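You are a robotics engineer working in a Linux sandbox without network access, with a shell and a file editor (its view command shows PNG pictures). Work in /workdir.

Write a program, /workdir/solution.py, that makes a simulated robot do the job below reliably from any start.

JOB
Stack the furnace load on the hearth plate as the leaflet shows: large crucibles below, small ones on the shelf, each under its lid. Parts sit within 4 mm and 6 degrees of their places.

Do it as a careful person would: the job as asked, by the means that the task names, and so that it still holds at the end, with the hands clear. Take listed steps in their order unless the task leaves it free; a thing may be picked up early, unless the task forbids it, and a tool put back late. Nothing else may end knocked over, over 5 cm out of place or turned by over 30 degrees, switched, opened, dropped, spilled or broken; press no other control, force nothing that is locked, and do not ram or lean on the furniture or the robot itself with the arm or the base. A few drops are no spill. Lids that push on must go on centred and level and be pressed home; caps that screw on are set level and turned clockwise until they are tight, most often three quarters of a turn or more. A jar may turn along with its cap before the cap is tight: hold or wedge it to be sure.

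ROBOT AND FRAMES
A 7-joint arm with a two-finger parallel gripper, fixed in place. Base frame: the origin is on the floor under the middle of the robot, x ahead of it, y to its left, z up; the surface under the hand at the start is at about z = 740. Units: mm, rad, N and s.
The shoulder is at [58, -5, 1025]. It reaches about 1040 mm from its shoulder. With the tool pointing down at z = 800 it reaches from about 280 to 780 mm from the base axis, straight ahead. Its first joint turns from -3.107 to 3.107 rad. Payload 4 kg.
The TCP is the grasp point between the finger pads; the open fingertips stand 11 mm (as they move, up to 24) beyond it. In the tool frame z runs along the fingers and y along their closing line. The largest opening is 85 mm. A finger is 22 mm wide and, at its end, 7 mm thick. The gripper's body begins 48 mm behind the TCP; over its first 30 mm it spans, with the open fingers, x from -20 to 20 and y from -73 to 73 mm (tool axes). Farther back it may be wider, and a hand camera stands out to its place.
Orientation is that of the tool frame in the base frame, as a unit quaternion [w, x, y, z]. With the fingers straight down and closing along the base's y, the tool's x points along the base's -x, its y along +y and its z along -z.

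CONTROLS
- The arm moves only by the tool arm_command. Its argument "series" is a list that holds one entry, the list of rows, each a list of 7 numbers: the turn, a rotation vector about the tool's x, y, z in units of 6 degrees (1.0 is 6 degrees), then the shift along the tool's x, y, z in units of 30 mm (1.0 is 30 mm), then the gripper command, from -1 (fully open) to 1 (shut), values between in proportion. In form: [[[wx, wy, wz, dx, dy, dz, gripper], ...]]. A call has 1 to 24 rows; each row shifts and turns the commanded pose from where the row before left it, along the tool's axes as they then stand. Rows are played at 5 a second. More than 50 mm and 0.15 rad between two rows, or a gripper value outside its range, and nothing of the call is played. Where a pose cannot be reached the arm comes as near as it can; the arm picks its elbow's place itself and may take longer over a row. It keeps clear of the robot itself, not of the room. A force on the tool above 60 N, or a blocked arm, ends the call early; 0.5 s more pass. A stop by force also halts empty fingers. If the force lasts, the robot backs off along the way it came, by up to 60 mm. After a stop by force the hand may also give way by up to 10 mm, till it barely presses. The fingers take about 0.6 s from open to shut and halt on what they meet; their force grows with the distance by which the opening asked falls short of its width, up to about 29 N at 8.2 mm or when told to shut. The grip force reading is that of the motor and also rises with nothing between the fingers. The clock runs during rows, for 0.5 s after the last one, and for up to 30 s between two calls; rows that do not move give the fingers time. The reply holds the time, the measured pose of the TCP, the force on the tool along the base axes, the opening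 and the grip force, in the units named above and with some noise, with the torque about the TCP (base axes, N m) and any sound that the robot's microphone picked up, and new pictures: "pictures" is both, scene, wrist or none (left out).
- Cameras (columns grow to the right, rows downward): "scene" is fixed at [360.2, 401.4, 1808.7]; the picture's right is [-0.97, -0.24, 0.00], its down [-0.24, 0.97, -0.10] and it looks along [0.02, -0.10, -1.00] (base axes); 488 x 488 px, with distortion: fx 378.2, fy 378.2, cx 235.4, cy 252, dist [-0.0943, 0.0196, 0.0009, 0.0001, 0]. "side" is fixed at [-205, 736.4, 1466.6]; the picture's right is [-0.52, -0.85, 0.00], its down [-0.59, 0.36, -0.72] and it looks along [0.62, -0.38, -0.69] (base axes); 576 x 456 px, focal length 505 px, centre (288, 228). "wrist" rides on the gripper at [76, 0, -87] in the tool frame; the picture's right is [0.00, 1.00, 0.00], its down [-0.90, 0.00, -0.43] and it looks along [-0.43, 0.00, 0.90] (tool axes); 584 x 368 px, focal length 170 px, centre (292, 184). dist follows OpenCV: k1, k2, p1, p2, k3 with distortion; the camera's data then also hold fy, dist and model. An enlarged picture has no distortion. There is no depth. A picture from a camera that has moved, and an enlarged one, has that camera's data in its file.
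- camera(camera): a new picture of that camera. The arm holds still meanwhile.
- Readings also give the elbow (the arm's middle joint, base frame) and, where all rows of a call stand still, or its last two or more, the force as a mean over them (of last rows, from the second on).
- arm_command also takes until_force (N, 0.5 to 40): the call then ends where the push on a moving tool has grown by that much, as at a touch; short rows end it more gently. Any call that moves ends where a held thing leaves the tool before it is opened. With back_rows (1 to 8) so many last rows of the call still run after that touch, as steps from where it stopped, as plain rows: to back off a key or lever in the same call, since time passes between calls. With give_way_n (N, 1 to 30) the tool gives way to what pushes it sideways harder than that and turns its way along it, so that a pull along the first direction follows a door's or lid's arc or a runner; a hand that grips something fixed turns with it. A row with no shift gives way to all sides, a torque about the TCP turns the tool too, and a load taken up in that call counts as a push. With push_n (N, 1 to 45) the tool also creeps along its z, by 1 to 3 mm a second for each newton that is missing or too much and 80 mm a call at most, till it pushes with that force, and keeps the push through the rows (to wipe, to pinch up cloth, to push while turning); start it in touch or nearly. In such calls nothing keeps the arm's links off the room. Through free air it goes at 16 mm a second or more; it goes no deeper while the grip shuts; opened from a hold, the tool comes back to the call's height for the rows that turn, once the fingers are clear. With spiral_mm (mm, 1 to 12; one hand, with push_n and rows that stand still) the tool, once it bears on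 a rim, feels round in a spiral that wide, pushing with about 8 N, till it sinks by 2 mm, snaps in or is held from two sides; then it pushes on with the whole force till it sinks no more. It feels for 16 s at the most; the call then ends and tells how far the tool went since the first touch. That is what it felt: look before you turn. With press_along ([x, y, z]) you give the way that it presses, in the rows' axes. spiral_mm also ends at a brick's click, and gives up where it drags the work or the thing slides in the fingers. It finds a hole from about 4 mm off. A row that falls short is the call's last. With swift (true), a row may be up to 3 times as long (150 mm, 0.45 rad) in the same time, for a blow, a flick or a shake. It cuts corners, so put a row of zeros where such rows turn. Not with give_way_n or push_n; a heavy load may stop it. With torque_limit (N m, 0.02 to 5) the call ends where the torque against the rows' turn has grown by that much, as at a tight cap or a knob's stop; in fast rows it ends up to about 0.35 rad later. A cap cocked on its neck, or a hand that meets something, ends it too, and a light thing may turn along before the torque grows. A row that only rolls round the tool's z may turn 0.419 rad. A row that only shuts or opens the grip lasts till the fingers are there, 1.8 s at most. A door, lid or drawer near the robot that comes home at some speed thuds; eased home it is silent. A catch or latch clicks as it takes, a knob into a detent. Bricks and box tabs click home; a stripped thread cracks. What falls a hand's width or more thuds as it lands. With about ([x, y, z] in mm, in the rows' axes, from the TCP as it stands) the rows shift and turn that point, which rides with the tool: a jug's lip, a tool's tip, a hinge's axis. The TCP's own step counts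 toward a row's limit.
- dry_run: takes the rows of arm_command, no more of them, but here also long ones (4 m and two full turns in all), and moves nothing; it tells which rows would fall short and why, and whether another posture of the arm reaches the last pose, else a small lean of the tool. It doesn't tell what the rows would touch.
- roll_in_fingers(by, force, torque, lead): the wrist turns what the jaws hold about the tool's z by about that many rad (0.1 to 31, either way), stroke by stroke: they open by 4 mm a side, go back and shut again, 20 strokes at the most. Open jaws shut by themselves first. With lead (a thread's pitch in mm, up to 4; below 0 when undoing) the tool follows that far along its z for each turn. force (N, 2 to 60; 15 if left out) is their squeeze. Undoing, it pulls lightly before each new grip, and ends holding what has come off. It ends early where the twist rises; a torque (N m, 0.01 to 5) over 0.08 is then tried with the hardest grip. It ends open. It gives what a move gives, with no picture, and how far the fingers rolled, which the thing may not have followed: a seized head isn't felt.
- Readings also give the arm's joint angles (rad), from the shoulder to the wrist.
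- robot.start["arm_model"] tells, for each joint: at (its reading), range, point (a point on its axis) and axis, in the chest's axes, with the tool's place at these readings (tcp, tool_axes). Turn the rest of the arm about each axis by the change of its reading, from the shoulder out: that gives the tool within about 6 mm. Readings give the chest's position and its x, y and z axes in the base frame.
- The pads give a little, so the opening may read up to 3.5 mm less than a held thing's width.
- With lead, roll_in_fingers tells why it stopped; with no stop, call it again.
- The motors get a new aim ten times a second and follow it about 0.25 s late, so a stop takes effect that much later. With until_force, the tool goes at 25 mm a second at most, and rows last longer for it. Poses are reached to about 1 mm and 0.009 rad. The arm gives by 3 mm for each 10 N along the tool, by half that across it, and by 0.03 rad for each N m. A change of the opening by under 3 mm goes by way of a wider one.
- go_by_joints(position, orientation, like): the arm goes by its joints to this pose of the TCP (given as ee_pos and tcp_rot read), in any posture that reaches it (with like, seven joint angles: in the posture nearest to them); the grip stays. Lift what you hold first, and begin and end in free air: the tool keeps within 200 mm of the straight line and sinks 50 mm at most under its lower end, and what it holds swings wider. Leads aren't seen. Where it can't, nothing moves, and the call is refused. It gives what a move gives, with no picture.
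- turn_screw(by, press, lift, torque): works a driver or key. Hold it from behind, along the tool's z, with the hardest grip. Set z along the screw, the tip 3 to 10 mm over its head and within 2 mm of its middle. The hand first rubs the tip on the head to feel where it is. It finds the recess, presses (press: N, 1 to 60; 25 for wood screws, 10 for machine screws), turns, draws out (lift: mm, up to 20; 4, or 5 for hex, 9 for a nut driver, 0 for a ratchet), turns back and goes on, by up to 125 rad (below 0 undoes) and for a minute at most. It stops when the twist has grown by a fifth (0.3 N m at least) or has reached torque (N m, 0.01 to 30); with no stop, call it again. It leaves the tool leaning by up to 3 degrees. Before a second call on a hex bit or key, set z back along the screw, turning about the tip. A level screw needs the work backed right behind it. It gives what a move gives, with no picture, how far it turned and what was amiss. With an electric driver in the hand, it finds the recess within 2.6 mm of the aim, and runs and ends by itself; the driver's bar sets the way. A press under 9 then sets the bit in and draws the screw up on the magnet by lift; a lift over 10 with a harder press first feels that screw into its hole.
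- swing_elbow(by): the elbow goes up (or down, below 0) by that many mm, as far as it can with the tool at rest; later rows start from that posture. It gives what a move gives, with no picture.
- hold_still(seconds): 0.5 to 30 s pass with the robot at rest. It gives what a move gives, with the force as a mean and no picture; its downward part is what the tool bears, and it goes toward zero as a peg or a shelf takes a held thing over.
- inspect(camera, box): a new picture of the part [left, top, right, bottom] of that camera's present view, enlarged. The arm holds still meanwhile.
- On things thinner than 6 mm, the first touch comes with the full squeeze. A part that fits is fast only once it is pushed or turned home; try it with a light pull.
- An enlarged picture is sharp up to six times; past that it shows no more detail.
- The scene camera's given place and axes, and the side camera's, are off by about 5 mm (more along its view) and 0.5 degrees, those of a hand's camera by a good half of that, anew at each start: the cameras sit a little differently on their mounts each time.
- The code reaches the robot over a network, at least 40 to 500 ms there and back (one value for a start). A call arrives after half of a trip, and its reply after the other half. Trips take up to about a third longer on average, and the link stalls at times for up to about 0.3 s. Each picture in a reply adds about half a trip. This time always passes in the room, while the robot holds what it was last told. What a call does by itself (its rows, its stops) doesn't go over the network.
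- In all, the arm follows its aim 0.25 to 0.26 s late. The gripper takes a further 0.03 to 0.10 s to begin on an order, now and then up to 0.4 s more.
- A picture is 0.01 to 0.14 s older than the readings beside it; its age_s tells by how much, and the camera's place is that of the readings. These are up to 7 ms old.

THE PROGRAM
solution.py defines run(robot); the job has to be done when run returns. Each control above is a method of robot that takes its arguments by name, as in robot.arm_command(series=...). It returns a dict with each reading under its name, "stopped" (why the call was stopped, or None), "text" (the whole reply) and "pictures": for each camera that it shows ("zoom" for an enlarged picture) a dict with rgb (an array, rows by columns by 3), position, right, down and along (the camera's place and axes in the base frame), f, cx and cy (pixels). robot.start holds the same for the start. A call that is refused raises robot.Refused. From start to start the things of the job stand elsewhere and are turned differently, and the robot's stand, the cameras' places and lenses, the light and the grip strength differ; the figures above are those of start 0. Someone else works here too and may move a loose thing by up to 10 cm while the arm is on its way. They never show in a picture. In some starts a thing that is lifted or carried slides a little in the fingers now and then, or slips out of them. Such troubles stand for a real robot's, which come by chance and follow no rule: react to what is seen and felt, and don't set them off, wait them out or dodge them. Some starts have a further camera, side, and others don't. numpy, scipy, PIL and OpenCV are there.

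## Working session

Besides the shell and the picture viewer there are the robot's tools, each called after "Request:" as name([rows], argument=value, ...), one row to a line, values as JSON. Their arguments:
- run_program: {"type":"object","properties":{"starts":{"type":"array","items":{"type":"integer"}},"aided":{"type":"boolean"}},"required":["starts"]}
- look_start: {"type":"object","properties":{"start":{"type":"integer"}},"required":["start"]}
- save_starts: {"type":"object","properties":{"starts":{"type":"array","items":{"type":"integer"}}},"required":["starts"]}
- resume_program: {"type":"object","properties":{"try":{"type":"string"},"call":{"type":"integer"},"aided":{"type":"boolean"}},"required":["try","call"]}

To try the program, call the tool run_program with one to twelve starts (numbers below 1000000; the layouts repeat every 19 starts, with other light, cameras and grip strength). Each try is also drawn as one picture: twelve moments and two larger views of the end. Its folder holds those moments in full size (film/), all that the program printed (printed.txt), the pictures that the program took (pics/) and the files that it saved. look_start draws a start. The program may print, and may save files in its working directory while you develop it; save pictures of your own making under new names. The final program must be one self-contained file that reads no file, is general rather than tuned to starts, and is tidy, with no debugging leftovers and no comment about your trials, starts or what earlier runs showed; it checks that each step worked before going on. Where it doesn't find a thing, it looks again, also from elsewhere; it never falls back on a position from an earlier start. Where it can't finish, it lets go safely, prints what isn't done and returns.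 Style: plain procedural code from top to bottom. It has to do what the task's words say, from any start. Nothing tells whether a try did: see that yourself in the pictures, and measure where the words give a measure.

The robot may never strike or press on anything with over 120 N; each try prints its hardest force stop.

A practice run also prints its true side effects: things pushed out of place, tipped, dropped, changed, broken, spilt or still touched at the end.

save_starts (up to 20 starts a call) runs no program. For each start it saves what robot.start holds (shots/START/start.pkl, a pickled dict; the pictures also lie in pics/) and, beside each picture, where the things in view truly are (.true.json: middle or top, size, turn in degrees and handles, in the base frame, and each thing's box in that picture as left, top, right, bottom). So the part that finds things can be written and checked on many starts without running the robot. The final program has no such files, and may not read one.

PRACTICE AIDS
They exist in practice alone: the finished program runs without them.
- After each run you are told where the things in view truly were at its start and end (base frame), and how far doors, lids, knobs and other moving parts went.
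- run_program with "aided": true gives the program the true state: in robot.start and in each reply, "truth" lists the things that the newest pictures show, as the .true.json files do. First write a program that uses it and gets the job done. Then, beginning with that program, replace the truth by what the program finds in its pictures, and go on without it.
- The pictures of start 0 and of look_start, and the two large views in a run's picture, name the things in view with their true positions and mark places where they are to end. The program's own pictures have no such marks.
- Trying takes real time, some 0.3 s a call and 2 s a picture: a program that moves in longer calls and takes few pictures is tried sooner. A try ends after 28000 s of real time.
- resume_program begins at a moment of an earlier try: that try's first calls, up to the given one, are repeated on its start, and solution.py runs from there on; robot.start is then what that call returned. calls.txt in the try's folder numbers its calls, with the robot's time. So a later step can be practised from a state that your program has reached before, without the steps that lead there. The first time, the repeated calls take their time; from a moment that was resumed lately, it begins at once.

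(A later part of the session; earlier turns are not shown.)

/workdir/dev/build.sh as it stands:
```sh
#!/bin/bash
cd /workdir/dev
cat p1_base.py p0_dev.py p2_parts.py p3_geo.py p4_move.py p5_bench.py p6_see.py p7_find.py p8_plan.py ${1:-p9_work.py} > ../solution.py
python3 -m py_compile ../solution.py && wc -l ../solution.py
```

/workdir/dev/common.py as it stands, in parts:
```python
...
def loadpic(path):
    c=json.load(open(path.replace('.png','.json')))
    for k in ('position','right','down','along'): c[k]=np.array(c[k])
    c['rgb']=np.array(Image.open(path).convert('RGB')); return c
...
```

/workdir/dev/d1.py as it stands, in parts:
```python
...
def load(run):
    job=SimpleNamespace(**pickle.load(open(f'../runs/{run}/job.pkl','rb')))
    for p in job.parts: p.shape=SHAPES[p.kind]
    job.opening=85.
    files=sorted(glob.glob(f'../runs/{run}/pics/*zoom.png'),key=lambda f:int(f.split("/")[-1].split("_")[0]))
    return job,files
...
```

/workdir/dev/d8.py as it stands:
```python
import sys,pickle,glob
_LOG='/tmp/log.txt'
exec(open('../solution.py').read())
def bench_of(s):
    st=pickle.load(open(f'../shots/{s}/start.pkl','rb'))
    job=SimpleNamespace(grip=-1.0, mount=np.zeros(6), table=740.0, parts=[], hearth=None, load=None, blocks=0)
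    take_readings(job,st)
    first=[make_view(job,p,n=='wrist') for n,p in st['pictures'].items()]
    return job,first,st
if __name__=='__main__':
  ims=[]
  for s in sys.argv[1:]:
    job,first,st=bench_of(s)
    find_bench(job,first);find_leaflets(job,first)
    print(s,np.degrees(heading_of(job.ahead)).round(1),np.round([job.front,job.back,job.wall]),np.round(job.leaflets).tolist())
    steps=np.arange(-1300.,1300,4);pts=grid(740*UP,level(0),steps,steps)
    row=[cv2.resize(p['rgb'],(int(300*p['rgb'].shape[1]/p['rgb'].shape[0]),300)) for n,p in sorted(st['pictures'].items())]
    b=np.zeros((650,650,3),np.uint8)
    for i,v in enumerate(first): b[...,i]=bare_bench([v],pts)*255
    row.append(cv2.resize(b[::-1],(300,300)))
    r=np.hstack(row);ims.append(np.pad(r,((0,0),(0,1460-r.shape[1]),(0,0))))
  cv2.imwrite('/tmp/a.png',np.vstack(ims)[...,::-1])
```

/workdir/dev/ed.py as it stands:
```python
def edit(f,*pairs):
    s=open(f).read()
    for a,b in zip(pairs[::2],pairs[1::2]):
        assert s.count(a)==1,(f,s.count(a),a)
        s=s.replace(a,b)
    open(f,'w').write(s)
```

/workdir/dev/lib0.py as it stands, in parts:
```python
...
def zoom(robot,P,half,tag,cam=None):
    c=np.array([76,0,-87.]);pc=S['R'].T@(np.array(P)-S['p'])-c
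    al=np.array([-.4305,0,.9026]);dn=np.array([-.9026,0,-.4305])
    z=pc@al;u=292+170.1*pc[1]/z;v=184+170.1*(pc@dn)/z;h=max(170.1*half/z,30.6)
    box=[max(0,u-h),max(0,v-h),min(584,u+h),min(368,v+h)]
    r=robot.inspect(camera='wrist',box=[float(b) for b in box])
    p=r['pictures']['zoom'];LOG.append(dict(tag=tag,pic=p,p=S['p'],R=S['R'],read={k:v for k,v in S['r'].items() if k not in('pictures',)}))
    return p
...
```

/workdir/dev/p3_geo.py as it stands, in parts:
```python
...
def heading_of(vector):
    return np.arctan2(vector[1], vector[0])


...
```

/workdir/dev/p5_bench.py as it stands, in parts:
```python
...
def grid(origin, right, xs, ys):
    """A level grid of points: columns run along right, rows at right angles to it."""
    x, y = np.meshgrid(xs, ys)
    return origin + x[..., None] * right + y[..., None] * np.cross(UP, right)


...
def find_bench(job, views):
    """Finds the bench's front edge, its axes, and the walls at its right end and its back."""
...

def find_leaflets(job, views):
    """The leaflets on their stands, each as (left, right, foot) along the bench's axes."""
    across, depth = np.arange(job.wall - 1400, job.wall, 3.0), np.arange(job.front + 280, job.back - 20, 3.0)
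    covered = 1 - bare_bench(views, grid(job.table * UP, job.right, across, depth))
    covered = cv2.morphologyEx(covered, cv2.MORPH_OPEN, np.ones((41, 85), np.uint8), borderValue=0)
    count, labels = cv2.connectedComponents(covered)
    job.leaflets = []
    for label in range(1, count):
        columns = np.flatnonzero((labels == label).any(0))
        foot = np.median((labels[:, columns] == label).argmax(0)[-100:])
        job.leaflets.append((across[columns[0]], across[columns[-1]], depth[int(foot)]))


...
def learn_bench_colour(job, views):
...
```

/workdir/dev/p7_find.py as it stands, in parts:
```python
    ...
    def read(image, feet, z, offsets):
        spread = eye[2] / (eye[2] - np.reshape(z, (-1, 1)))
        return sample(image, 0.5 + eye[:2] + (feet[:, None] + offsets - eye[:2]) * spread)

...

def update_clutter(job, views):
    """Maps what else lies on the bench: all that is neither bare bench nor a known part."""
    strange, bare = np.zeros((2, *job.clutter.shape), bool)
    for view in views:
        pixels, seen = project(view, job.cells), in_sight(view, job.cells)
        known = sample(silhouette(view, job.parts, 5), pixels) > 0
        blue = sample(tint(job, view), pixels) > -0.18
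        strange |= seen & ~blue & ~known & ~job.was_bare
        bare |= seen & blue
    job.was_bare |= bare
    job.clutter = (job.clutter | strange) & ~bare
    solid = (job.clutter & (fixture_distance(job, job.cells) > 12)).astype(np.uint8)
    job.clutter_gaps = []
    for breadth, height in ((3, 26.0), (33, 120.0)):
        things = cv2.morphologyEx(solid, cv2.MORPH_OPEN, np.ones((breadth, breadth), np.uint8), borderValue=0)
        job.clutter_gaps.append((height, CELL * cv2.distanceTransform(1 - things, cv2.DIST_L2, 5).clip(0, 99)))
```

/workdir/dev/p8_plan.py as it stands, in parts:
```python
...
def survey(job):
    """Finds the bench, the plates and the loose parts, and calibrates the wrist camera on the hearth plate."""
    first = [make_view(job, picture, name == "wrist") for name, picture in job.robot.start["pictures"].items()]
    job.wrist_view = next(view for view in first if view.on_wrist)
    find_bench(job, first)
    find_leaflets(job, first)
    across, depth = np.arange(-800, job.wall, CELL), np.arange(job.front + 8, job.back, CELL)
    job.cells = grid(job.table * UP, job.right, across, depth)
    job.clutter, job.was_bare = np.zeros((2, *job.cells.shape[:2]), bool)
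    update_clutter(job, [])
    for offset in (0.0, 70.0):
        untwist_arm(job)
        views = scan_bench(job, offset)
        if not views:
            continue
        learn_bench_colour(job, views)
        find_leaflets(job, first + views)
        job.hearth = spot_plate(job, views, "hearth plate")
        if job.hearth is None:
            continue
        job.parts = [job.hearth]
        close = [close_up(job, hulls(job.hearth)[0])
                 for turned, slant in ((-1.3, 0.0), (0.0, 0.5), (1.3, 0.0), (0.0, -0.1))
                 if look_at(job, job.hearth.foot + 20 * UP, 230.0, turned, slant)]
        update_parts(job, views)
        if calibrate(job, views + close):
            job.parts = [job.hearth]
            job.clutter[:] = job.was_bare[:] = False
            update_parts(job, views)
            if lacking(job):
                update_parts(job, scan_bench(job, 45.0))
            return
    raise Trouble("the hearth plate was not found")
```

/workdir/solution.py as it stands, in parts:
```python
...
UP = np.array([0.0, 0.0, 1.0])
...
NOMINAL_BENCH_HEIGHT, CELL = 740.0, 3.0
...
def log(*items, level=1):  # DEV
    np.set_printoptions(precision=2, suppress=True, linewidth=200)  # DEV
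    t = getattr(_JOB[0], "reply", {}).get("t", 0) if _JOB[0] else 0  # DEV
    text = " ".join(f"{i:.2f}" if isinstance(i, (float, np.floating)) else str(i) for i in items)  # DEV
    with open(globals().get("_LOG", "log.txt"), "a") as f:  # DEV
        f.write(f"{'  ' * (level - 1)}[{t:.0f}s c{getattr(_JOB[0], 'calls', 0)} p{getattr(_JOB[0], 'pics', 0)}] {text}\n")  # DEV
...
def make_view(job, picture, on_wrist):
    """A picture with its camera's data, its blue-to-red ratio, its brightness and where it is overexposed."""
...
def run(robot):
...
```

Request:
run_program(starts=[26,68024,104,205,118])

```text
start 26: the program ran to its end; ended at 10 s after 2 calls; force stops 0; side effects: none; picture: runs/024_start26/film.png
truly, at the start (base frame, mm): hearth plate middle [555.0, 392.0, 750.0], turned -65.0 degrees; furnace shelf middle [425.0, 266.0, 754.0], turned -53.0 degrees; shelf prop middle [457.0, 601.0, 782.0], turned 54.0 degrees; shelf prop middle [417.0, 507.0, 782.0], turned 12.0 degrees; shelf prop middle [723.0, 326.0, 782.0], turned -177.0 degrees; large crucible middle [319.0, 378.0, 760.0], turned -88.0 degrees; large crucible lid middle [359.0, 450.0, 750.0], turned -64.0 degrees; large crucible middle [231.0, 458.0, 760.0], turned 129.0 degrees; large crucible lid middle [221.0, 381.0, 750.0], turned 54.0 degrees; large crucible middle [332.0, 519.0, 760.0], turned -71.0 degrees; large crucible lid middle [133.0, 469.0, 750.0], turned -130.0 degrees; large crucible middle [363.0, 581.0, 760.0], turned 49.0 degrees; large crucible lid middle [493.0, 547.0, 750.0], turned -50.0 degrees; small crucible middle [473.0, 97.0, 758.0], turned -134.0 degrees; small crucible lid middle [558.0, 129.0, 750.0], turned -115.0 degrees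; small crucible middle [642.0, 171.0, 758.0], turned -51.0 degrees
truly, at the end (base frame, mm): hearth plate middle [555.0, 392.0, 750.0], turned -65.0 degrees; furnace shelf middle [425.0, 266.0, 754.0], turned -53.0 degrees; shelf prop middle [457.0, 601.0, 782.0], turned 54.0 degrees; shelf prop middle [417.0, 507.0, 782.0], turned 12.0 degrees; shelf prop middle [723.0, 326.0, 782.0], turned -177.0 degrees; large crucible middle [319.0, 378.0, 760.0], turned -88.0 degrees; large crucible lid middle [359.0, 450.0, 750.0], turned -64.0 degrees; large crucible middle [231.0, 458.0, 760.0], turned 129.0 degrees; large crucible lid middle [221.0, 381.0, 750.0], turned 54.0 degrees; large crucible middle [332.0, 519.0, 760.0], turned -71.0 degrees; large crucible lid middle [133.0, 469.0, 750.0], turned -130.0 degrees; large crucible middle [363.0, 581.0, 760.0], turned 49.0 degrees; large crucible lid middle [493.0, 547.0, 750.0], turned -50.0 degrees; small crucible middle [473.0, 97.0, 758.0], turned -134.0 degrees; small crucible lid middle [558.0, 129.0, 750.0], turned -115.0 degrees; small crucible middle [642.0, 171.0, 758.0], turned -51.0 degrees
[2.217, -0.874, 1.316, 1.628, 0.85, 1.728, 2.286]
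[0.768, 0.232, -0.007, 1.662, 0.003, 1.248, 0.005] [ 342.2  276.3 1024.9] 10.0 None

start 68024: the program ran to its end; ended at 11 s after 2 calls; force stops 0; side effects: none; picture: runs/024_start68024/film.png
truly, at the start (base frame, mm): hearth plate middle [432.0, 520.0, 750.0], turned -47.0 degrees; furnace shelf middle [359.0, 376.0, 754.0], turned -53.0 degrees; shelf prop middle [432.0, 654.0, 782.0], turned -141.0 degrees; shelf prop middle [703.0, 333.0, 782.0], turned -108.0 degrees; shelf prop middle [577.0, 350.0, 782.0], turned -66.0 degrees; large crucible middle [43.0, 611.0, 760.0], turned 80.0 degrees; large crucible lid middle [270.0, 500.0, 750.0], turned 111.0 degrees; large crucible middle [196.0, 611.0, 760.0], turned -67.0 degrees; large crucible lid middle [169.0, 529.0, 750.0], turned -103.0 degrees; large crucible middle [288.0, 626.0, 760.0], turned 49.0 degrees; large crucible lid middle [361.0, 660.0, 750.0], turned 35.0 degrees; large crucible middle [309.0, 725.0, 760.0], turned 62.0 degrees; large crucible lid middle [254.0, 683.0, 750.0], turned 29.0 degrees; small crucible middle [445.0, 238.0, 758.0], turned 2.0 degrees; small crucible lid middle [614.0, 505.0, 750.0], turned -101.0 degrees; small crucible middle [655.0, 455.0, 758.0], turned -142.0 degrees
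truly, at the end (base frame, mm): hearth plate middle [432.0, 520.0, 750.0], turned -47.0 degrees; furnace shelf middle [359.0, 376.0, 754.0], turned -53.0 degrees; shelf prop middle [432.0, 654.0, 782.0], turned -141.0 degrees; shelf prop middle [703.0, 333.0, 782.0], turned -108.0 degrees; shelf prop middle [577.0, 350.0, 782.0], turned -66.0 degrees; large crucible middle [43.0, 611.0, 760.0], turned 80.0 degrees; large crucible lid middle [270.0, 500.0, 750.0], turned 111.0 degrees; large crucible middle [196.0, 611.0, 760.0], turned -67.0 degrees; large crucible lid middle [169.0, 529.0, 750.0], turned -103.0 degrees; large crucible middle [288.0, 626.0, 760.0], turned 49.0 degrees; large crucible lid middle [361.0, 660.0, 750.0], turned 35.0 degrees; large crucible middle [309.0, 725.0, 760.0], turned 62.0 degrees; large crucible lid middle [254.0, 683.0, 750.0], turned 29.0 degrees; small crucible middle [445.0, 238.0, 758.0], turned 2.0 degrees; small crucible lid middle [614.0, 505.0, 750.0], turned -101.0 degrees; small crucible middle [655.0, 455.0, 758.0], turned -142.0 degrees
[0.934, 0.524, 1.37, 1.738, -0.529, 1.326, -2.595]
[0.756, 0.234, -0.01, 1.662, 0.005, 1.248, 0.0] [ 345.   273.7 1024.6] 10.9 None

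start 104: the program ran to its end; ended at 11 s after 2 calls; force stops 0; side effects: none; picture: runs/024_start104/film.png
truly, at the start (base frame, mm): hearth plate middle [525.0, 378.0, 750.0], turned -46.0 degrees; furnace shelf middle [413.0, 238.0, 754.0], turned -48.0 degrees; shelf prop middle [594.0, 452.0, 782.0], turned 116.0 degrees; shelf prop middle [863.0, 338.0, 782.0], turned 179.0 degrees; shelf prop middle [518.0, 161.0, 782.0], turned -70.0 degrees; large crucible middle [408.0, 459.0, 760.0], turned 139.0 degrees; large crucible lid middle [333.0, 409.0, 750.0], turned 85.0 degrees; large crucible middle [416.0, 621.0, 760.0], turned -170.0 degrees; large crucible lid middle [222.0, 419.0, 750.0], turned -106.0 degrees; large crucible middle [385.0, 517.0, 760.0], turned -126.0 degrees; large crucible lid middle [472.0, 558.0, 750.0], turned 49.0 degrees; large crucible middle [341.0, 555.0, 760.0], turned 58.0 degrees; large crucible lid middle [281.0, 487.0, 750.0], turned 168.0 degrees; small crucible middle [642.0, 233.0, 758.0], turned -173.0 degrees; small crucible lid middle [695.0, 309.0, 750.0], turned -34.0 degrees; small crucible middle [705.0, 238.0, 758.0], turned -47.0 degrees
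truly, at the end (base frame, mm): hearth plate middle [525.0, 378.0, 750.0], turned -46.0 degrees; furnace shelf middle [413.0, 238.0, 754.0], turned -48.0 degrees; shelf prop middle [594.0, 452.0, 782.0], turned 116.0 degrees; shelf prop middle [863.0, 338.0, 782.0], turned 179.0 degrees; shelf prop middle [518.0, 161.0, 782.0], turned -70.0 degrees; large crucible middle [408.0, 459.0, 760.0], turned 139.0 degrees; large crucible lid middle [333.0, 409.0, 750.0], turned 85.0 degrees; large crucible middle [416.0, 621.0, 760.0], turned -170.0 degrees; large crucible lid middle [222.0, 419.0, 750.0], turned -106.0 degrees; large crucible middle [385.0, 517.0, 760.0], turned -126.0 degrees; large crucible lid middle [472.0, 558.0, 750.0], turned 49.0 degrees; large crucible middle [341.0, 555.0, 760.0], turned 58.0 degrees; large crucible lid middle [281.0, 487.0, 750.0], turned 168.0 degrees; small crucible middle [642.0, 233.0, 758.0], turned -173.0 degrees; small crucible lid middle [695.0, 309.0, 750.0], turned -34.0 degrees; small crucible middle [705.0, 238.0, 758.0], turned -47.0 degrees
[2.124, -0.74, 1.456, 1.55, 0.738, 1.662, 2.517]
[0.771, 0.23, 0.003, 1.663, 0.0, 1.244, 0.012] [ 343.2  275.5 1025.5] 10.6 None

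start 205: the program ran to its end; ended at 13 s after 2 calls; force stops 0; side effects: none; picture: runs/024_start205/film.png
truly, at the start (base frame, mm): hearth plate middle [461.0, 418.0, 750.0], turned -41.0 degrees; furnace shelf middle [364.0, 293.0, 754.0], turned -51.0 degrees; shelf prop middle [579.0, 255.0, 782.0], turned 98.0 degrees; shelf prop middle [341.0, 597.0, 782.0], turned 31.0 degrees; shelf prop middle [718.0, 278.0, 782.0], turned -89.0 degrees; large crucible middle [238.0, 394.0, 760.0], turned 108.0 degrees; large crucible lid middle [285.0, 458.0, 750.0], turned 50.0 degrees; large crucible middle [269.0, 532.0, 760.0], turned 13.0 degrees; large crucible lid middle [193.0, 460.0, 750.0], turned -53.0 degrees; large crucible middle [330.0, 495.0, 760.0], turned 38.0 degrees; large crucible lid middle [465.0, 574.0, 750.0], turned 38.0 degrees; large crucible middle [105.0, 491.0, 760.0], turned 168.0 degrees; large crucible lid middle [380.0, 545.0, 750.0], turned -56.0 degrees; small crucible middle [614.0, 337.0, 758.0], turned -10.0 degrees; small crucible lid middle [650.0, 68.0, 750.0], turned 11.0 degrees; small crucible middle [677.0, 171.0, 758.0], turned -35.0 degrees
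truly, at the end (base frame, mm): hearth plate middle [461.0, 418.0, 750.0], turned -41.0 degrees; furnace shelf middle [364.0, 293.0, 754.0], turned -51.0 degrees; shelf prop middle [579.0, 255.0, 782.0], turned 98.0 degrees; shelf prop middle [341.0, 597.0, 782.0], turned 31.0 degrees; shelf prop middle [718.0, 278.0, 782.0], turned -89.0 degrees; large crucible middle [238.0, 394.0, 760.0], turned 108.0 degrees; large crucible lid middle [285.0, 458.0, 750.0], turned 50.0 degrees; large crucible middle [269.0, 532.0, 760.0], turned 13.0 degrees; large crucible lid middle [193.0, 460.0, 750.0], turned -53.0 degrees; large crucible middle [330.0, 495.0, 760.0], turned 38.0 degrees; large crucible lid middle [465.0, 574.0, 750.0], turned 38.0 degrees; large crucible middle [105.0, 491.0, 760.0], turned 168.0 degrees; large crucible lid middle [380.0, 545.0, 750.0], turned -56.0 degrees; small crucible middle [614.0, 337.0, 758.0], turned -10.0 degrees; small crucible lid middle [650.0, 68.0, 750.0], turned 11.0 degrees; small crucible middle [677.0, 171.0, 758.0], turned -35.0 degrees
[-2.37, -0.679, -1.351, 1.587, -0.667, 1.695, -2.161]
[0.724, 0.234, -0.063, 1.66, 0.012, 1.246, -0.005] [ 340.7  278.3 1024.7] 12.5 None

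start 118: the program ran to its end; ended at 9 s after 2 calls; force stops 0; side effects: none; picture: runs/024_start118/film.png
truly, at the start (base frame, mm): hearth plate middle [432.0, 520.0, 750.0], turned -47.0 degrees; furnace shelf middle [359.0, 376.0, 754.0], turned -53.0 degrees; shelf prop middle [432.0, 654.0, 782.0], turned -141.0 degrees; shelf prop middle [703.0, 333.0, 782.0], turned -108.0 degrees; shelf prop middle [577.0, 350.0, 782.0], turned -66.0 degrees; large crucible middle [43.0, 611.0, 760.0], turned 80.0 degrees; large crucible lid middle [270.0, 500.0, 750.0], turned 111.0 degrees; large crucible middle [196.0, 611.0, 760.0], turned -67.0 degrees; large crucible lid middle [169.0, 529.0, 750.0], turned -103.0 degrees; large crucible middle [288.0, 626.0, 760.0], turned 49.0 degrees; large crucible lid middle [361.0, 660.0, 750.0], turned 35.0 degrees; large crucible middle [309.0, 725.0, 760.0], turned 62.0 degrees; large crucible lid middle [254.0, 683.0, 750.0], turned 29.0 degrees; small crucible middle [445.0, 238.0, 758.0], turned 2.0 degrees; small crucible lid middle [614.0, 505.0, 750.0], turned -101.0 degrees; small crucible middle [655.0, 455.0, 758.0], turned -142.0 degrees
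truly, at the end (base frame, mm): hearth plate middle [432.0, 520.0, 750.0], turned -47.0 degrees; furnace shelf middle [359.0, 376.0, 754.0], turned -53.0 degrees; shelf prop middle [432.0, 654.0, 782.0], turned -141.0 degrees; shelf prop middle [703.0, 333.0, 782.0], turned -108.0 degrees; shelf prop middle [577.0, 350.0, 782.0], turned -66.0 degrees; large crucible middle [43.0, 611.0, 760.0], turned 80.0 degrees; large crucible lid middle [270.0, 500.0, 750.0], turned 111.0 degrees; large crucible middle [196.0, 611.0, 760.0], turned -67.0 degrees; large crucible lid middle [169.0, 529.0, 750.0], turned -103.0 degrees; large crucible middle [288.0, 626.0, 760.0], turned 49.0 degrees; large crucible lid middle [361.0, 660.0, 750.0], turned 35.0 degrees; large crucible middle [309.0, 725.0, 760.0], turned 62.0 degrees; large crucible lid middle [254.0, 683.0, 750.0], turned 29.0 degrees; small crucible middle [445.0, 238.0, 758.0], turned 2.0 degrees; small crucible lid middle [614.0, 505.0, 750.0], turned -101.0 degrees; small crucible middle [655.0, 455.0, 758.0], turned -142.0 degrees
[1.667, 0.384, -0.059, 1.55, 0.024, 1.208, 1.412]
[0.78, 0.232, 0.007, 1.663, -0.005, 1.248, 0.014] [ 340.3  277.4 1024.7] 9.2 None
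```

```bash
cd /workdir/dev; cat > d10.py <<'E'
import os
exec(open('d8.py').read().split("if __name__")[0])
from multiprocessing import Pool
def one(s):
    job,first,st=bench_of(s)
    out=[]
    for names in (('scene','wrist','side'),('scene','wrist')):
        f=[v for v,n in zip(first,st['pictures']) if n in names]
        find_bench(job,f);find_leaflets(job,f)
        out.append((np.degrees(heading_of(job.ahead)),job.front,job.back,job.wall,len(job.leaflets)))
    return s,np.array(out),len(st['pictures'])
S=sorted(int(os.path.basename(p)) for p in glob.glob('../shots/*'))
with Pool(os.cpu_count()) as p: R=p.map(one,S)
np.set_printoptions(precision=1,suppress=True,linewidth=200)
print([r[0] for r in R if r[2]!=3])
for s,o,n in R:
    d=o[1]-o[0]
    if abs(d[0])>0.8 or abs(d[1:4]).max()>12 or d[4]: print(s,s%19,o[0],o[1])
print('wall by layout')
for L in range(19):
    A=np.array([o[1] for s,o,n in R if s%19==L]);B=np.array([o[0] for s,o,n in R if s%19==L]);print(L,len(A),A.min(0),A.max(0),'|',B.min(0),B.max(0))
E
time python3 d10.py
```

```text
[]
0 0 [ 45.  376.2 996.6 449.7   2. ] [ 43.5 377.1 997.2 435.2   2. ]
1 1 [ 45.  376.2 995.6 605.3   2. ] [ 44.5 383.3 999.7 582.1   2. ]
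4 4 [  44.8  417.2 1047.7  390.6    2. ] [  44.8  429.6 1047.7  390.5    2. ]
5 5 [ 45.5 321.  948.5 462.1   2. ] [ 44.2 327.  940.4 448.9   2. ]
6 6 [  44.8  428.2 1065.   409.1    2. ] [  44.5  429.2 1051.9  405.2    2. ]
10 10 [ 45.  325.3 961.7 455.4   2. ] [ 43.8 334.8 969.2 442.1   2. ]
12 12 [  45.2  371.2 1002.3  501.7    2. ] [  44.5  380.7 1002.2  486.9    2. ]
13 13 [ 45.  367.7 987.1 381.8   2. ] [ 45.  367.7 973.  381.8   2. ]
17 17 [  0. 320. 952. 460.   2.] [  0. 336. 952. 460.   2.]
20 1 [ 45.  359.2 987.1 610.9   2. ] [ 44.2 368.3 988.5 594.    2. ]
22 3 [  46.8  373.6 1006.3  420.6    2. ] [ 45.  373.4 995.6 393.2   2. ]
23 4 [  45.   407.3 1049.3  398.8    2. ] [  43.8  426.9 1055.6  382.7    2. ]
25 6 [  44.5  413.1 1058.   400.1    2. ] [  44.8  429.9 1056.5  402.3    2. ]
27 8 [ 45.  322.4 950.4 506.3   2. ] [ 45.  328.1 933.4 492.1   2. ]
28 9 [ 45.  362.  984.3 540.2   2. ] [ 44.8 377.6 986.4 538.1   2. ]
30 11 [ 45.2 317.7 951.7 391.1   2. ] [ 45.  330.9 953.2 387.5   2. ]
101 6 [  45.   415.8 1043.7  393.2    2. ] [  45.   415.8 1023.9  393.2    2. ]
109 14 [  45.   367.7 1006.9  545.9    2. ] [  45.5  382.  1006.2  548.4    2. ]
110 15 [ 45.  364.9 995.6 495.    2. ] [ 45.  379.  995.6 495.    2. ]
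111 16 [ 45.  325.3 956.  551.5   2. ] [ 44.  333.9 963.7 530.5   2. ]
113 18 [ 45.2 328.6 945.7 566.7   2. ] [ 44.8 331.1 943.6 538.4   2. ]
114 0 [ 45.2 357.6 996.8 432.8   2. ] [ 44.5 377.8 993.1 420.4   2. ]
120 6 [  45.   424.3 1046.5  398.8    2. ] [  44.8  426.6 1039.5  385.4    2. ]
124 10 [ 45.2 329.7 956.9 464.5   2. ] [ 45.2 329.8 943.2 437.9   2. ]
128 14 [ 44.5 375.2 996.5 559.    2. ] [ 45.  381.8 998.4 540.2   2. ]
132 18 [ 45.  325.3 950.4 554.4   2. ] [ 45.  333.8 950.4 540.2   2. ]
3010 8 [ 45.  325.3 953.2 500.6   2. ] [ 44.2 326.2 952.7 487.1   2. ]
5005 8 [ 45.  328.1 953.2 506.3   2. ] [ 45.  333.8 941.9 486.5   2. ]
5016 0 [  45.   370.5 1012.6  444.1    2. ] [  44.   377.3 1018.6  436.3    2. ]
5018 2 [  45.   370.5 1001.3  342.2    2. ] [  44.8  384.3 1002.4  340.4    2. ]
35791 14 [ 44.5 367.4 994.4 554.4   2. ] [ 45.  367.7 975.8 543.1   2. ]
79135 0 [  45.   364.9 1001.3  441.2    2. ] [  44.5  377.3 1004.4  434.9    2. ]
93456 14 [ 45.  362.  989.9 540.2   2. ] [ 45.2 377.  982.4 544.1   2. ]
215678 9 [ 44.8 372.9 994.9 554.    2. ] [ 45.2 380.3 985.5 539.6   2. ]
548901 10 [ 45.  328.1 953.2 455.4   2. ] [ 45.  328.1 944.7 441.8   2. ]
900003 11 [ 45.  322.4 947.5 413.    2. ] [ 45.2 324.  943.5 393.7   2. ]
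900004 12 [  45.   376.2 1004.1  503.5    2. ] [  44.8  382.6 1005.8  484.5    2. ]
900006 14 [ 45.5 365.9 997.5 542.9   2. ] [ 45.2 379.7 999.3 540.    2. ]
900007 15 [  44.8  377.6 1011.2  504.2    2. ] [  43.5  379.7 1018.   493.7    2. ]
900012 1 [ 45.5 376.1 995.1 607.5   2. ] [  44.2  382.4 1002.1  590.8    2. ]
900019 8 [ 45.  319.6 953.2 511.9   2. ] [ 45.  319.6 933.4 495.    2. ]
982345 7 [ 45.2 376.7 999.1 553.7   2. ] [ 45.2 376.7 979.8 553.7   2. ]
wall by layout
0 7 [ 43.5 368.  975.9 420.4   2. ] [  45.5  377.8 1018.6  450.9    2. ] | [ 45.  357.6 984.3 432.8   2. ] [  45.5  376.2 1012.6  451.9    2. ]
1 8 [ 44.2 368.3 988.5 582.1   2. ] [  45.   384.7 1004.1  596.8    2. ] | [ 44.5 359.2 987.1 595.3   2. ] [  45.5  379.2 1004.8  610.9    2. ]
2 6 [ 44.5 371.3 987.6 340.1   2. ] [  45.2  384.3 1006.6  359.2    2. ] | [ 45.  370.2 991.3 342.2   2. ] [  45.5  381.8 1004.1  367.2    2. ]
3 7 [ 45.  373.4 987.1 393.2   2. ] [ 45.2 381.8 995.6 413.    2. ] | [ 45.  367.7 989.9 393.2   2. ] [  46.8  381.8 1006.9  420.6    2. ]
4 9 [  43.8  420.7 1035.2  382.7    2. ] [  45.   429.8 1055.6  393.2    2. ] | [  44.2  407.3 1038.   385.8    2. ] [  45.2  425.  1062.6  398.8    2. ]
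5 9 [ 44.2 317.5 931.2 438.4   2. ] [ 45.  332.4 950.9 456.5   2. ] | [ 44.5 317.5 931.2 438.4   2. ] [ 45.5 329.1 950.9 463.9   2. ]
6 7 [  44.5  415.8 1023.9  385.4    2. ] [  45.2  431.6 1060.7  405.2    2. ] | [  44.5  413.1 1043.7  393.2    2. ] [  45.2  431.6 1065.   409.1    2. ]
7 7 [ 44.5 369.2 979.8 538.4   2. ] [  45.2  381.8 1010.7  553.7    2. ] | [ 44.8 367.7 981.5 538.4   2. ] [  45.2  380.3 1006.9  553.7    2. ]
8 9 [ 44.2 319.6 933.4 486.5   2. ] [ 45.5 333.8 952.7 503.7   2. ] | [ 45.  319.6 935.  492.1   2. ] [ 45.2 328.1 953.2 511.9   2. ]
9 10 [ 44.5 371.7 980.3 534.6   2. ] [ 45.5 380.3 994.8 548.2   2. ] | [ 44.5 362.  980.3 538.3   2. ] [ 45.5 376.2 997.5 554.    2. ]
10 8 [ 43.8 322.4 936.2 437.8   2. ] [ 45.2 334.8 969.2 450.4   2. ] | [ 44.5 322.4 936.2 439.5   2. ] [ 45.2 333.8 961.7 464.5   2. ]
11 6 [ 44.5 324.  940.2 387.5   2. ] [ 45.2 331.2 953.2 401.6   2. ] | [ 44.5 316.8 941.9 391.1   2. ] [ 45.2 330.9 956.  413.    2. ]
12 6 [ 44.5 373.4 981.5 483.7   2. ] [  45.2  382.6 1005.8  503.5    2. ] | [ 45.  367.7 981.5 489.3   2. ] [  45.2  376.2 1004.1  509.1    2. ]
13 7 [ 44.2 359.3 973.  381.8   2. ] [  45.   382.8 1002.7  396.3    2. ] | [ 44.2 359.3 984.3 381.8   2. ] [  45.   382.8 1001.3  396.3    2. ]
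14 8 [ 44.5 367.7 975.8 536.2   2. ] [  45.5  382.  1006.2  548.4    2. ] | [ 44.5 362.  988.8 540.2   2. ] [  45.5  379.  1006.9  559.     2. ]
15 6 [ 43.5 368.8 983.4 493.7   2. ] [  45.2  379.7 1018.   498.9    2. ] | [ 44.8 364.9 992.8 495.    2. ] [  45.2  377.6 1011.2  504.2    2. ]
16 8 [ 44.  321.2 936.3 530.5   2. ] [ 45.2 333.9 963.7 564.1   2. ] | [ 44.5 320.7 937.8 539.7   2. ] [ 45.2 329.4 956.  560.1   2. ]
17 6 [ -0.2 324.4 937.8 437.9   2. ] [  0. 336. 956. 460.   2.] | [  0. 320. 940. 448.   2.] [  0.2 332.  954.5 460.    2. ]
18 8 [ 44.8 324.1 939.7 529.1   2. ] [ 45.2 333.8 950.4 550.9   2. ] | [ 44.8 312.1 943.7 529.1   2. ] [ 45.2 332.2 950.4 566.7   2. ]
real	1m10.647s
user	2m8.:00s
sys	0m3.389s
```

```bash
cd /workdir/dev; cat d1.py | head -40; ls -d ../runs/01[4-7]_* | wc -l
```

```text
# offline detection on the scan pictures of runs
import sys,pickle,time,glob,os
_LOG='/tmp/log.txt'
exec(open('../solution.py').read())
import common
def load(run):
    job=SimpleNamespace(**pickle.load(open(f'../runs/{run}/job.pkl','rb')))
    for p in job.parts: p.shape=SHAPES[p.kind]
    job.opening=85.
    files=sorted(glob.glob(f'../runs/{run}/pics/*zoom.png'),key=lambda f:int(f.split("/")[-1].split("_")[0]))
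    return job,files
def view_of(job,f):
    v=make_view(job,common.loadpic(f),True)
    v.middle=v.place+v.axes[:,2]*(job.table-v.place[2])/v.axes[2,2]
    return v
if __name__=='__main__':
  for run in sys.argv[1:]:
    job,files=load(run)
    n=job.pics-4
    views=[view_of(job,f) for f in files[:n]]
    job.parts=[job.hearth];job.clutter[:]=job.was_bare[:]=False
    open(_LOG,'w').close();t=time.time()
    update_parts(job,views)
    L=open(_LOG).read().split('\n')
    out=[]
    for k in SHAPES:
        sc=[l.split()[-1] for l in L if 'found '+k in l]
        if sc: out.append(k[0]+k.split()[-1][0]+' '+' '.join(x[1:] if x[0]=='0' else '1.0' for x in sc))
    print(run,n,'lack',lacking(job),' | '.join(out),[l.split('] ')[2][:4] for l in L if 'plate shelf' in l],round(time.time()-t,1))
30
```

```bash
cd /workdir/dev; ./build.sh; cat > d11.py <<'E'
import sys,pickle,time,glob,os
_LOG='/tmp/log.txt'
exec(open('../solution.py').read())
import common
from multiprocessing import Pool
def one(run):
    job=SimpleNamespace(**pickle.load(open(f'{run}/job.pkl','rb')))
    a=(np.degrees(heading_of(job.ahead)),job.front,job.back,job.wall)
    job.opening=85.; job.mount=np.zeros(6); job.table=740.
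    files=sorted(glob.glob(f'{run}/pics/*zoom.png'),key=lambda f:int(f.split("/")[-1].split("_")[0]))
    views=[make_view(job,common.loadpic(f),True) for f in files[:job.pics-4]]
    find_bench(job,views)
    return int(run.split('start')[1]),len(views),a,(np.degrees(heading_of(job.ahead)),job.front,job.back,job.wall)
runs=[os.path.dirname(p) for p in sorted(glob.glob('../runs/*/job.pkl')) if int(p.split('/')[2][:3])>=9]
with Pool(os.cpu_count()) as p: R=p.map(one,runs)
np.set_printoptions(precision=1,suppress=True,linewidth=200)
for s,n,a,b in sorted(R,key=lambda r:r[0]%19): print(s%19,s,n,np.array(a),np.array(b))
E
time python3 d11.py
```

```text
1661 ../solution.py
0 209 8 [ 45.2 374.5 991.3 450.6] [ 44.8 381.6 929.4 436.5]
1 210 10 [ 45.2 376.8 996.  606.2] [ 45.2 379.6 931.5 594.9]
2 116 8 [  45.   381.8 1004.1  345.1] [ 44.8 378.9 937.1 346. ]
2 211 8 [ 45.  376.2 995.6 339.4] [ 45.  379.  927.7 345.1]
3 3 8 [ 45.  367.7 989.9 401.6] [ 44.8 378.6 923.5 388.4]
3 136 8 [ 45.  376.2 995.6 393.2] [ 45.  379.  930.6 393.2]
3 212 8 [ 45.  373.4 995.6 401.6] [ 44.5 381.1 927.8 387.2]
4 213 8 [  45.5  423.7 1038.4  395.6] [ 45.  432.7 978.6 393.2]
5 5 10 [ 45.5 321.  948.5 462.1] [ 45.  330.9 876.8 444.1]
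5 214 8 [ 45.  316.8 939.  446.9] [ 45.  330.9 868.3 441.2]
6 6 8 [  44.8  428.2 1065.   409.1] [ 44.8 427.2 982.8 391. ]
6 215 8 [  44.8  410.1 1042.3  387.7] [ 45.  429.9 964.5 393.2]
7 7 10 [  44.8  380.3 1006.   538.4] [ 45.2 382.5 934.1 543.1]
7 102 10 [ 45.  367.7 981.5 543.1] [ 44.8 376.  921.3 541.1]
7 121 10 [ 45.  370.5 992.8 548.7] [ 45.  381.8 922.1 543.1]
7 216 10 [ 45.  379.  998.4 543.1] [ 45.  381.8 933.4 543.1]
8 8 10 [ 45.  325.3 944.7 492.1] [ 45.  330.9 879.6 492.1]
8 122 10 [ 45.  325.3 941.9 511.9] [ 45.  330.9 876.8 489.3]
8 217 10 [ 44.8 322.5 940.8 512.2] [ 45.  333.8 876.8 489.3]
9 218 10 [ 45.  373.4 992.8 548.7] [ 45.  379.  924.9 543.1]
10 10 8 [ 45.  325.3 961.7 455.4] [ 45.  330.9 876.8 441.2]
10 124 10 [ 45.2 329.7 956.9 464.5] [ 45.  336.6 882.5 441.2]
10 219 8 [ 45.2 323.4 945.8 454.9] [ 44.8 330.6 878.5 442.3]
11 201 8 [ 45.  328.1 953.2 387.5] [ 45.  333.8 882.5 396. ]
12 202 10 [ 45.  364.9 998.4 495. ] [ 45.2 379.6 917.4 495.7]
13 203 8 [ 45.  379.  995.6 390.3] [ 44.8 381.3 932.  388.4]
13 203 8 [ 45.  379.  995.6 390.3] [ 44.8 381.5 934.8 388.4]
14 109 10 [  45.   367.7 1006.9  545.9] [ 45.  381.8 919.2 543.1]
14 204 10 [ 45.  362.  992.8 545.9] [ 45.  384.7 916.4 543.1]
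15 205 9 [ 45.  367.7 995.6 500.6] [ 45.  384.7 922.1 492.1]
16 206 10 [ 45.  322.4 947.5 545.9] [ 45.  328.1 874.  543.1]
17 112 8 [  0.2 324.4 954.5 455.8] [  0. 332. 880. 444.]
17 207 8 [  0. 320. 936. 444.] [  0. 332. 872. 440.]
18 208 10 [ 45.  322.4 944.7 548.7] [ 45.  330.9 874.  540.2]
real	0m17.401s
user	0m26.377s
sys	0m1.827s
```

```bash
cd /workdir/dev; python3 - <<'E'
from ed import edit
edit('p8_plan.py','''    across, depth = np.arange(-800, job.wall, CELL), np.arange(job.front + 8, job.back, CELL)
    job.cells = grid(job.table * UP, job.right, across, depth)
    job.clutter, job.was_bare = np.zeros((2, *job.cells.shape[:2]), bool)
    update_clutter(job, [])
''','''    start_map(job)
''','''        learn_bench_colour(job, views)
''','''        refine_bench(job, views)
        learn_bench_colour(job, views)
''','''            job.clutter[:] = job.was_bare[:] = False
''','''            start_map(job)
''')
edit('p7_find.py','''def update_clutter(job, views):
''','''def start_map(job):
    """Begins an empty map of the bench."""
    across, depth = np.arange(-800, job.wall, CELL), np.arange(job.front + 8, job.back, CELL)
    job.cells = grid(job.table * UP, job.right, across, depth)
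    job.clutter, job.was_bare = np.zeros((2, *job.cells.shape[:2]), bool)
    update_clutter(job, [])


def update_clutter(job, views):
''')
edit('p5_bench.py','''def find_leaflets(job, views):
''','''def refine_bench(job, views):
    """Takes the front edge and the right wall from the wrist's pictures, which show them more exactly."""
    close = SimpleNamespace(table=job.table)
    find_bench(close, views)
    log("bench", np.degrees([heading_of(job.ahead), heading_of(close.ahead)]), job.wall, close.wall)  # DEV
    if close.ahead @ job.ahead > np.cos(0.05) and abs(close.wall - job.wall) < 40:
        job.ahead, job.right, job.front, job.wall = close.ahead, close.right, close.front, close.wall


def find_leaflets(job, views):
''')
E
./build.sh; sed -n '/^def survey/,/^# ----/p' ../solution.py; python3 lint.py
```

```text
1676 ../solution.py
def survey(job):
    """Finds the bench, the plates and the loose parts, and calibrates the wrist camera on the hearth plate."""
    first = [make_view(job, picture, name == "wrist") for name, picture in job.robot.start["pictures"].items()]
    job.wrist_view = next(view for view in first if view.on_wrist)
    find_bench(job, first)
    find_leaflets(job, first)
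    start_map(job)
    for offset in (0.0, 70.0):
        untwist_arm(job)
        views = scan_bench(job, offset)
        if not views:
            continue
        refine_bench(job, views)
        learn_bench_colour(job, views)
        find_leaflets(job, first + views)
        job.hearth = spot_plate(job, views, "hearth plate")
        if job.hearth is None:
            continue
        job.parts = [job.hearth]
        close = [close_up(job, hulls(job.hearth)[0])
                 for turned, slant in ((-1.3, 0.0), (0.0, 0.5), (1.3, 0.0), (0.0, -0.1))
                 if look_at(job, job.hearth.foot + 20 * UP, 230.0, turned, slant)]
        update_parts(job, views)
        if calibrate(job, views + close):
            job.parts = [job.hearth]
            start_map(job)
            update_parts(job, views)
            if lacking(job):
                update_parts(job, scan_bench(job, 45.0))
            return
    raise Trouble("the hearth plate was not found")


# ---------------------------------------------------------------- keeping track of the parts
unused top {'run', '_T0'}
undefined top radius
undefined top levels
undefined top z
attrs never read {None, 'calls'}
```

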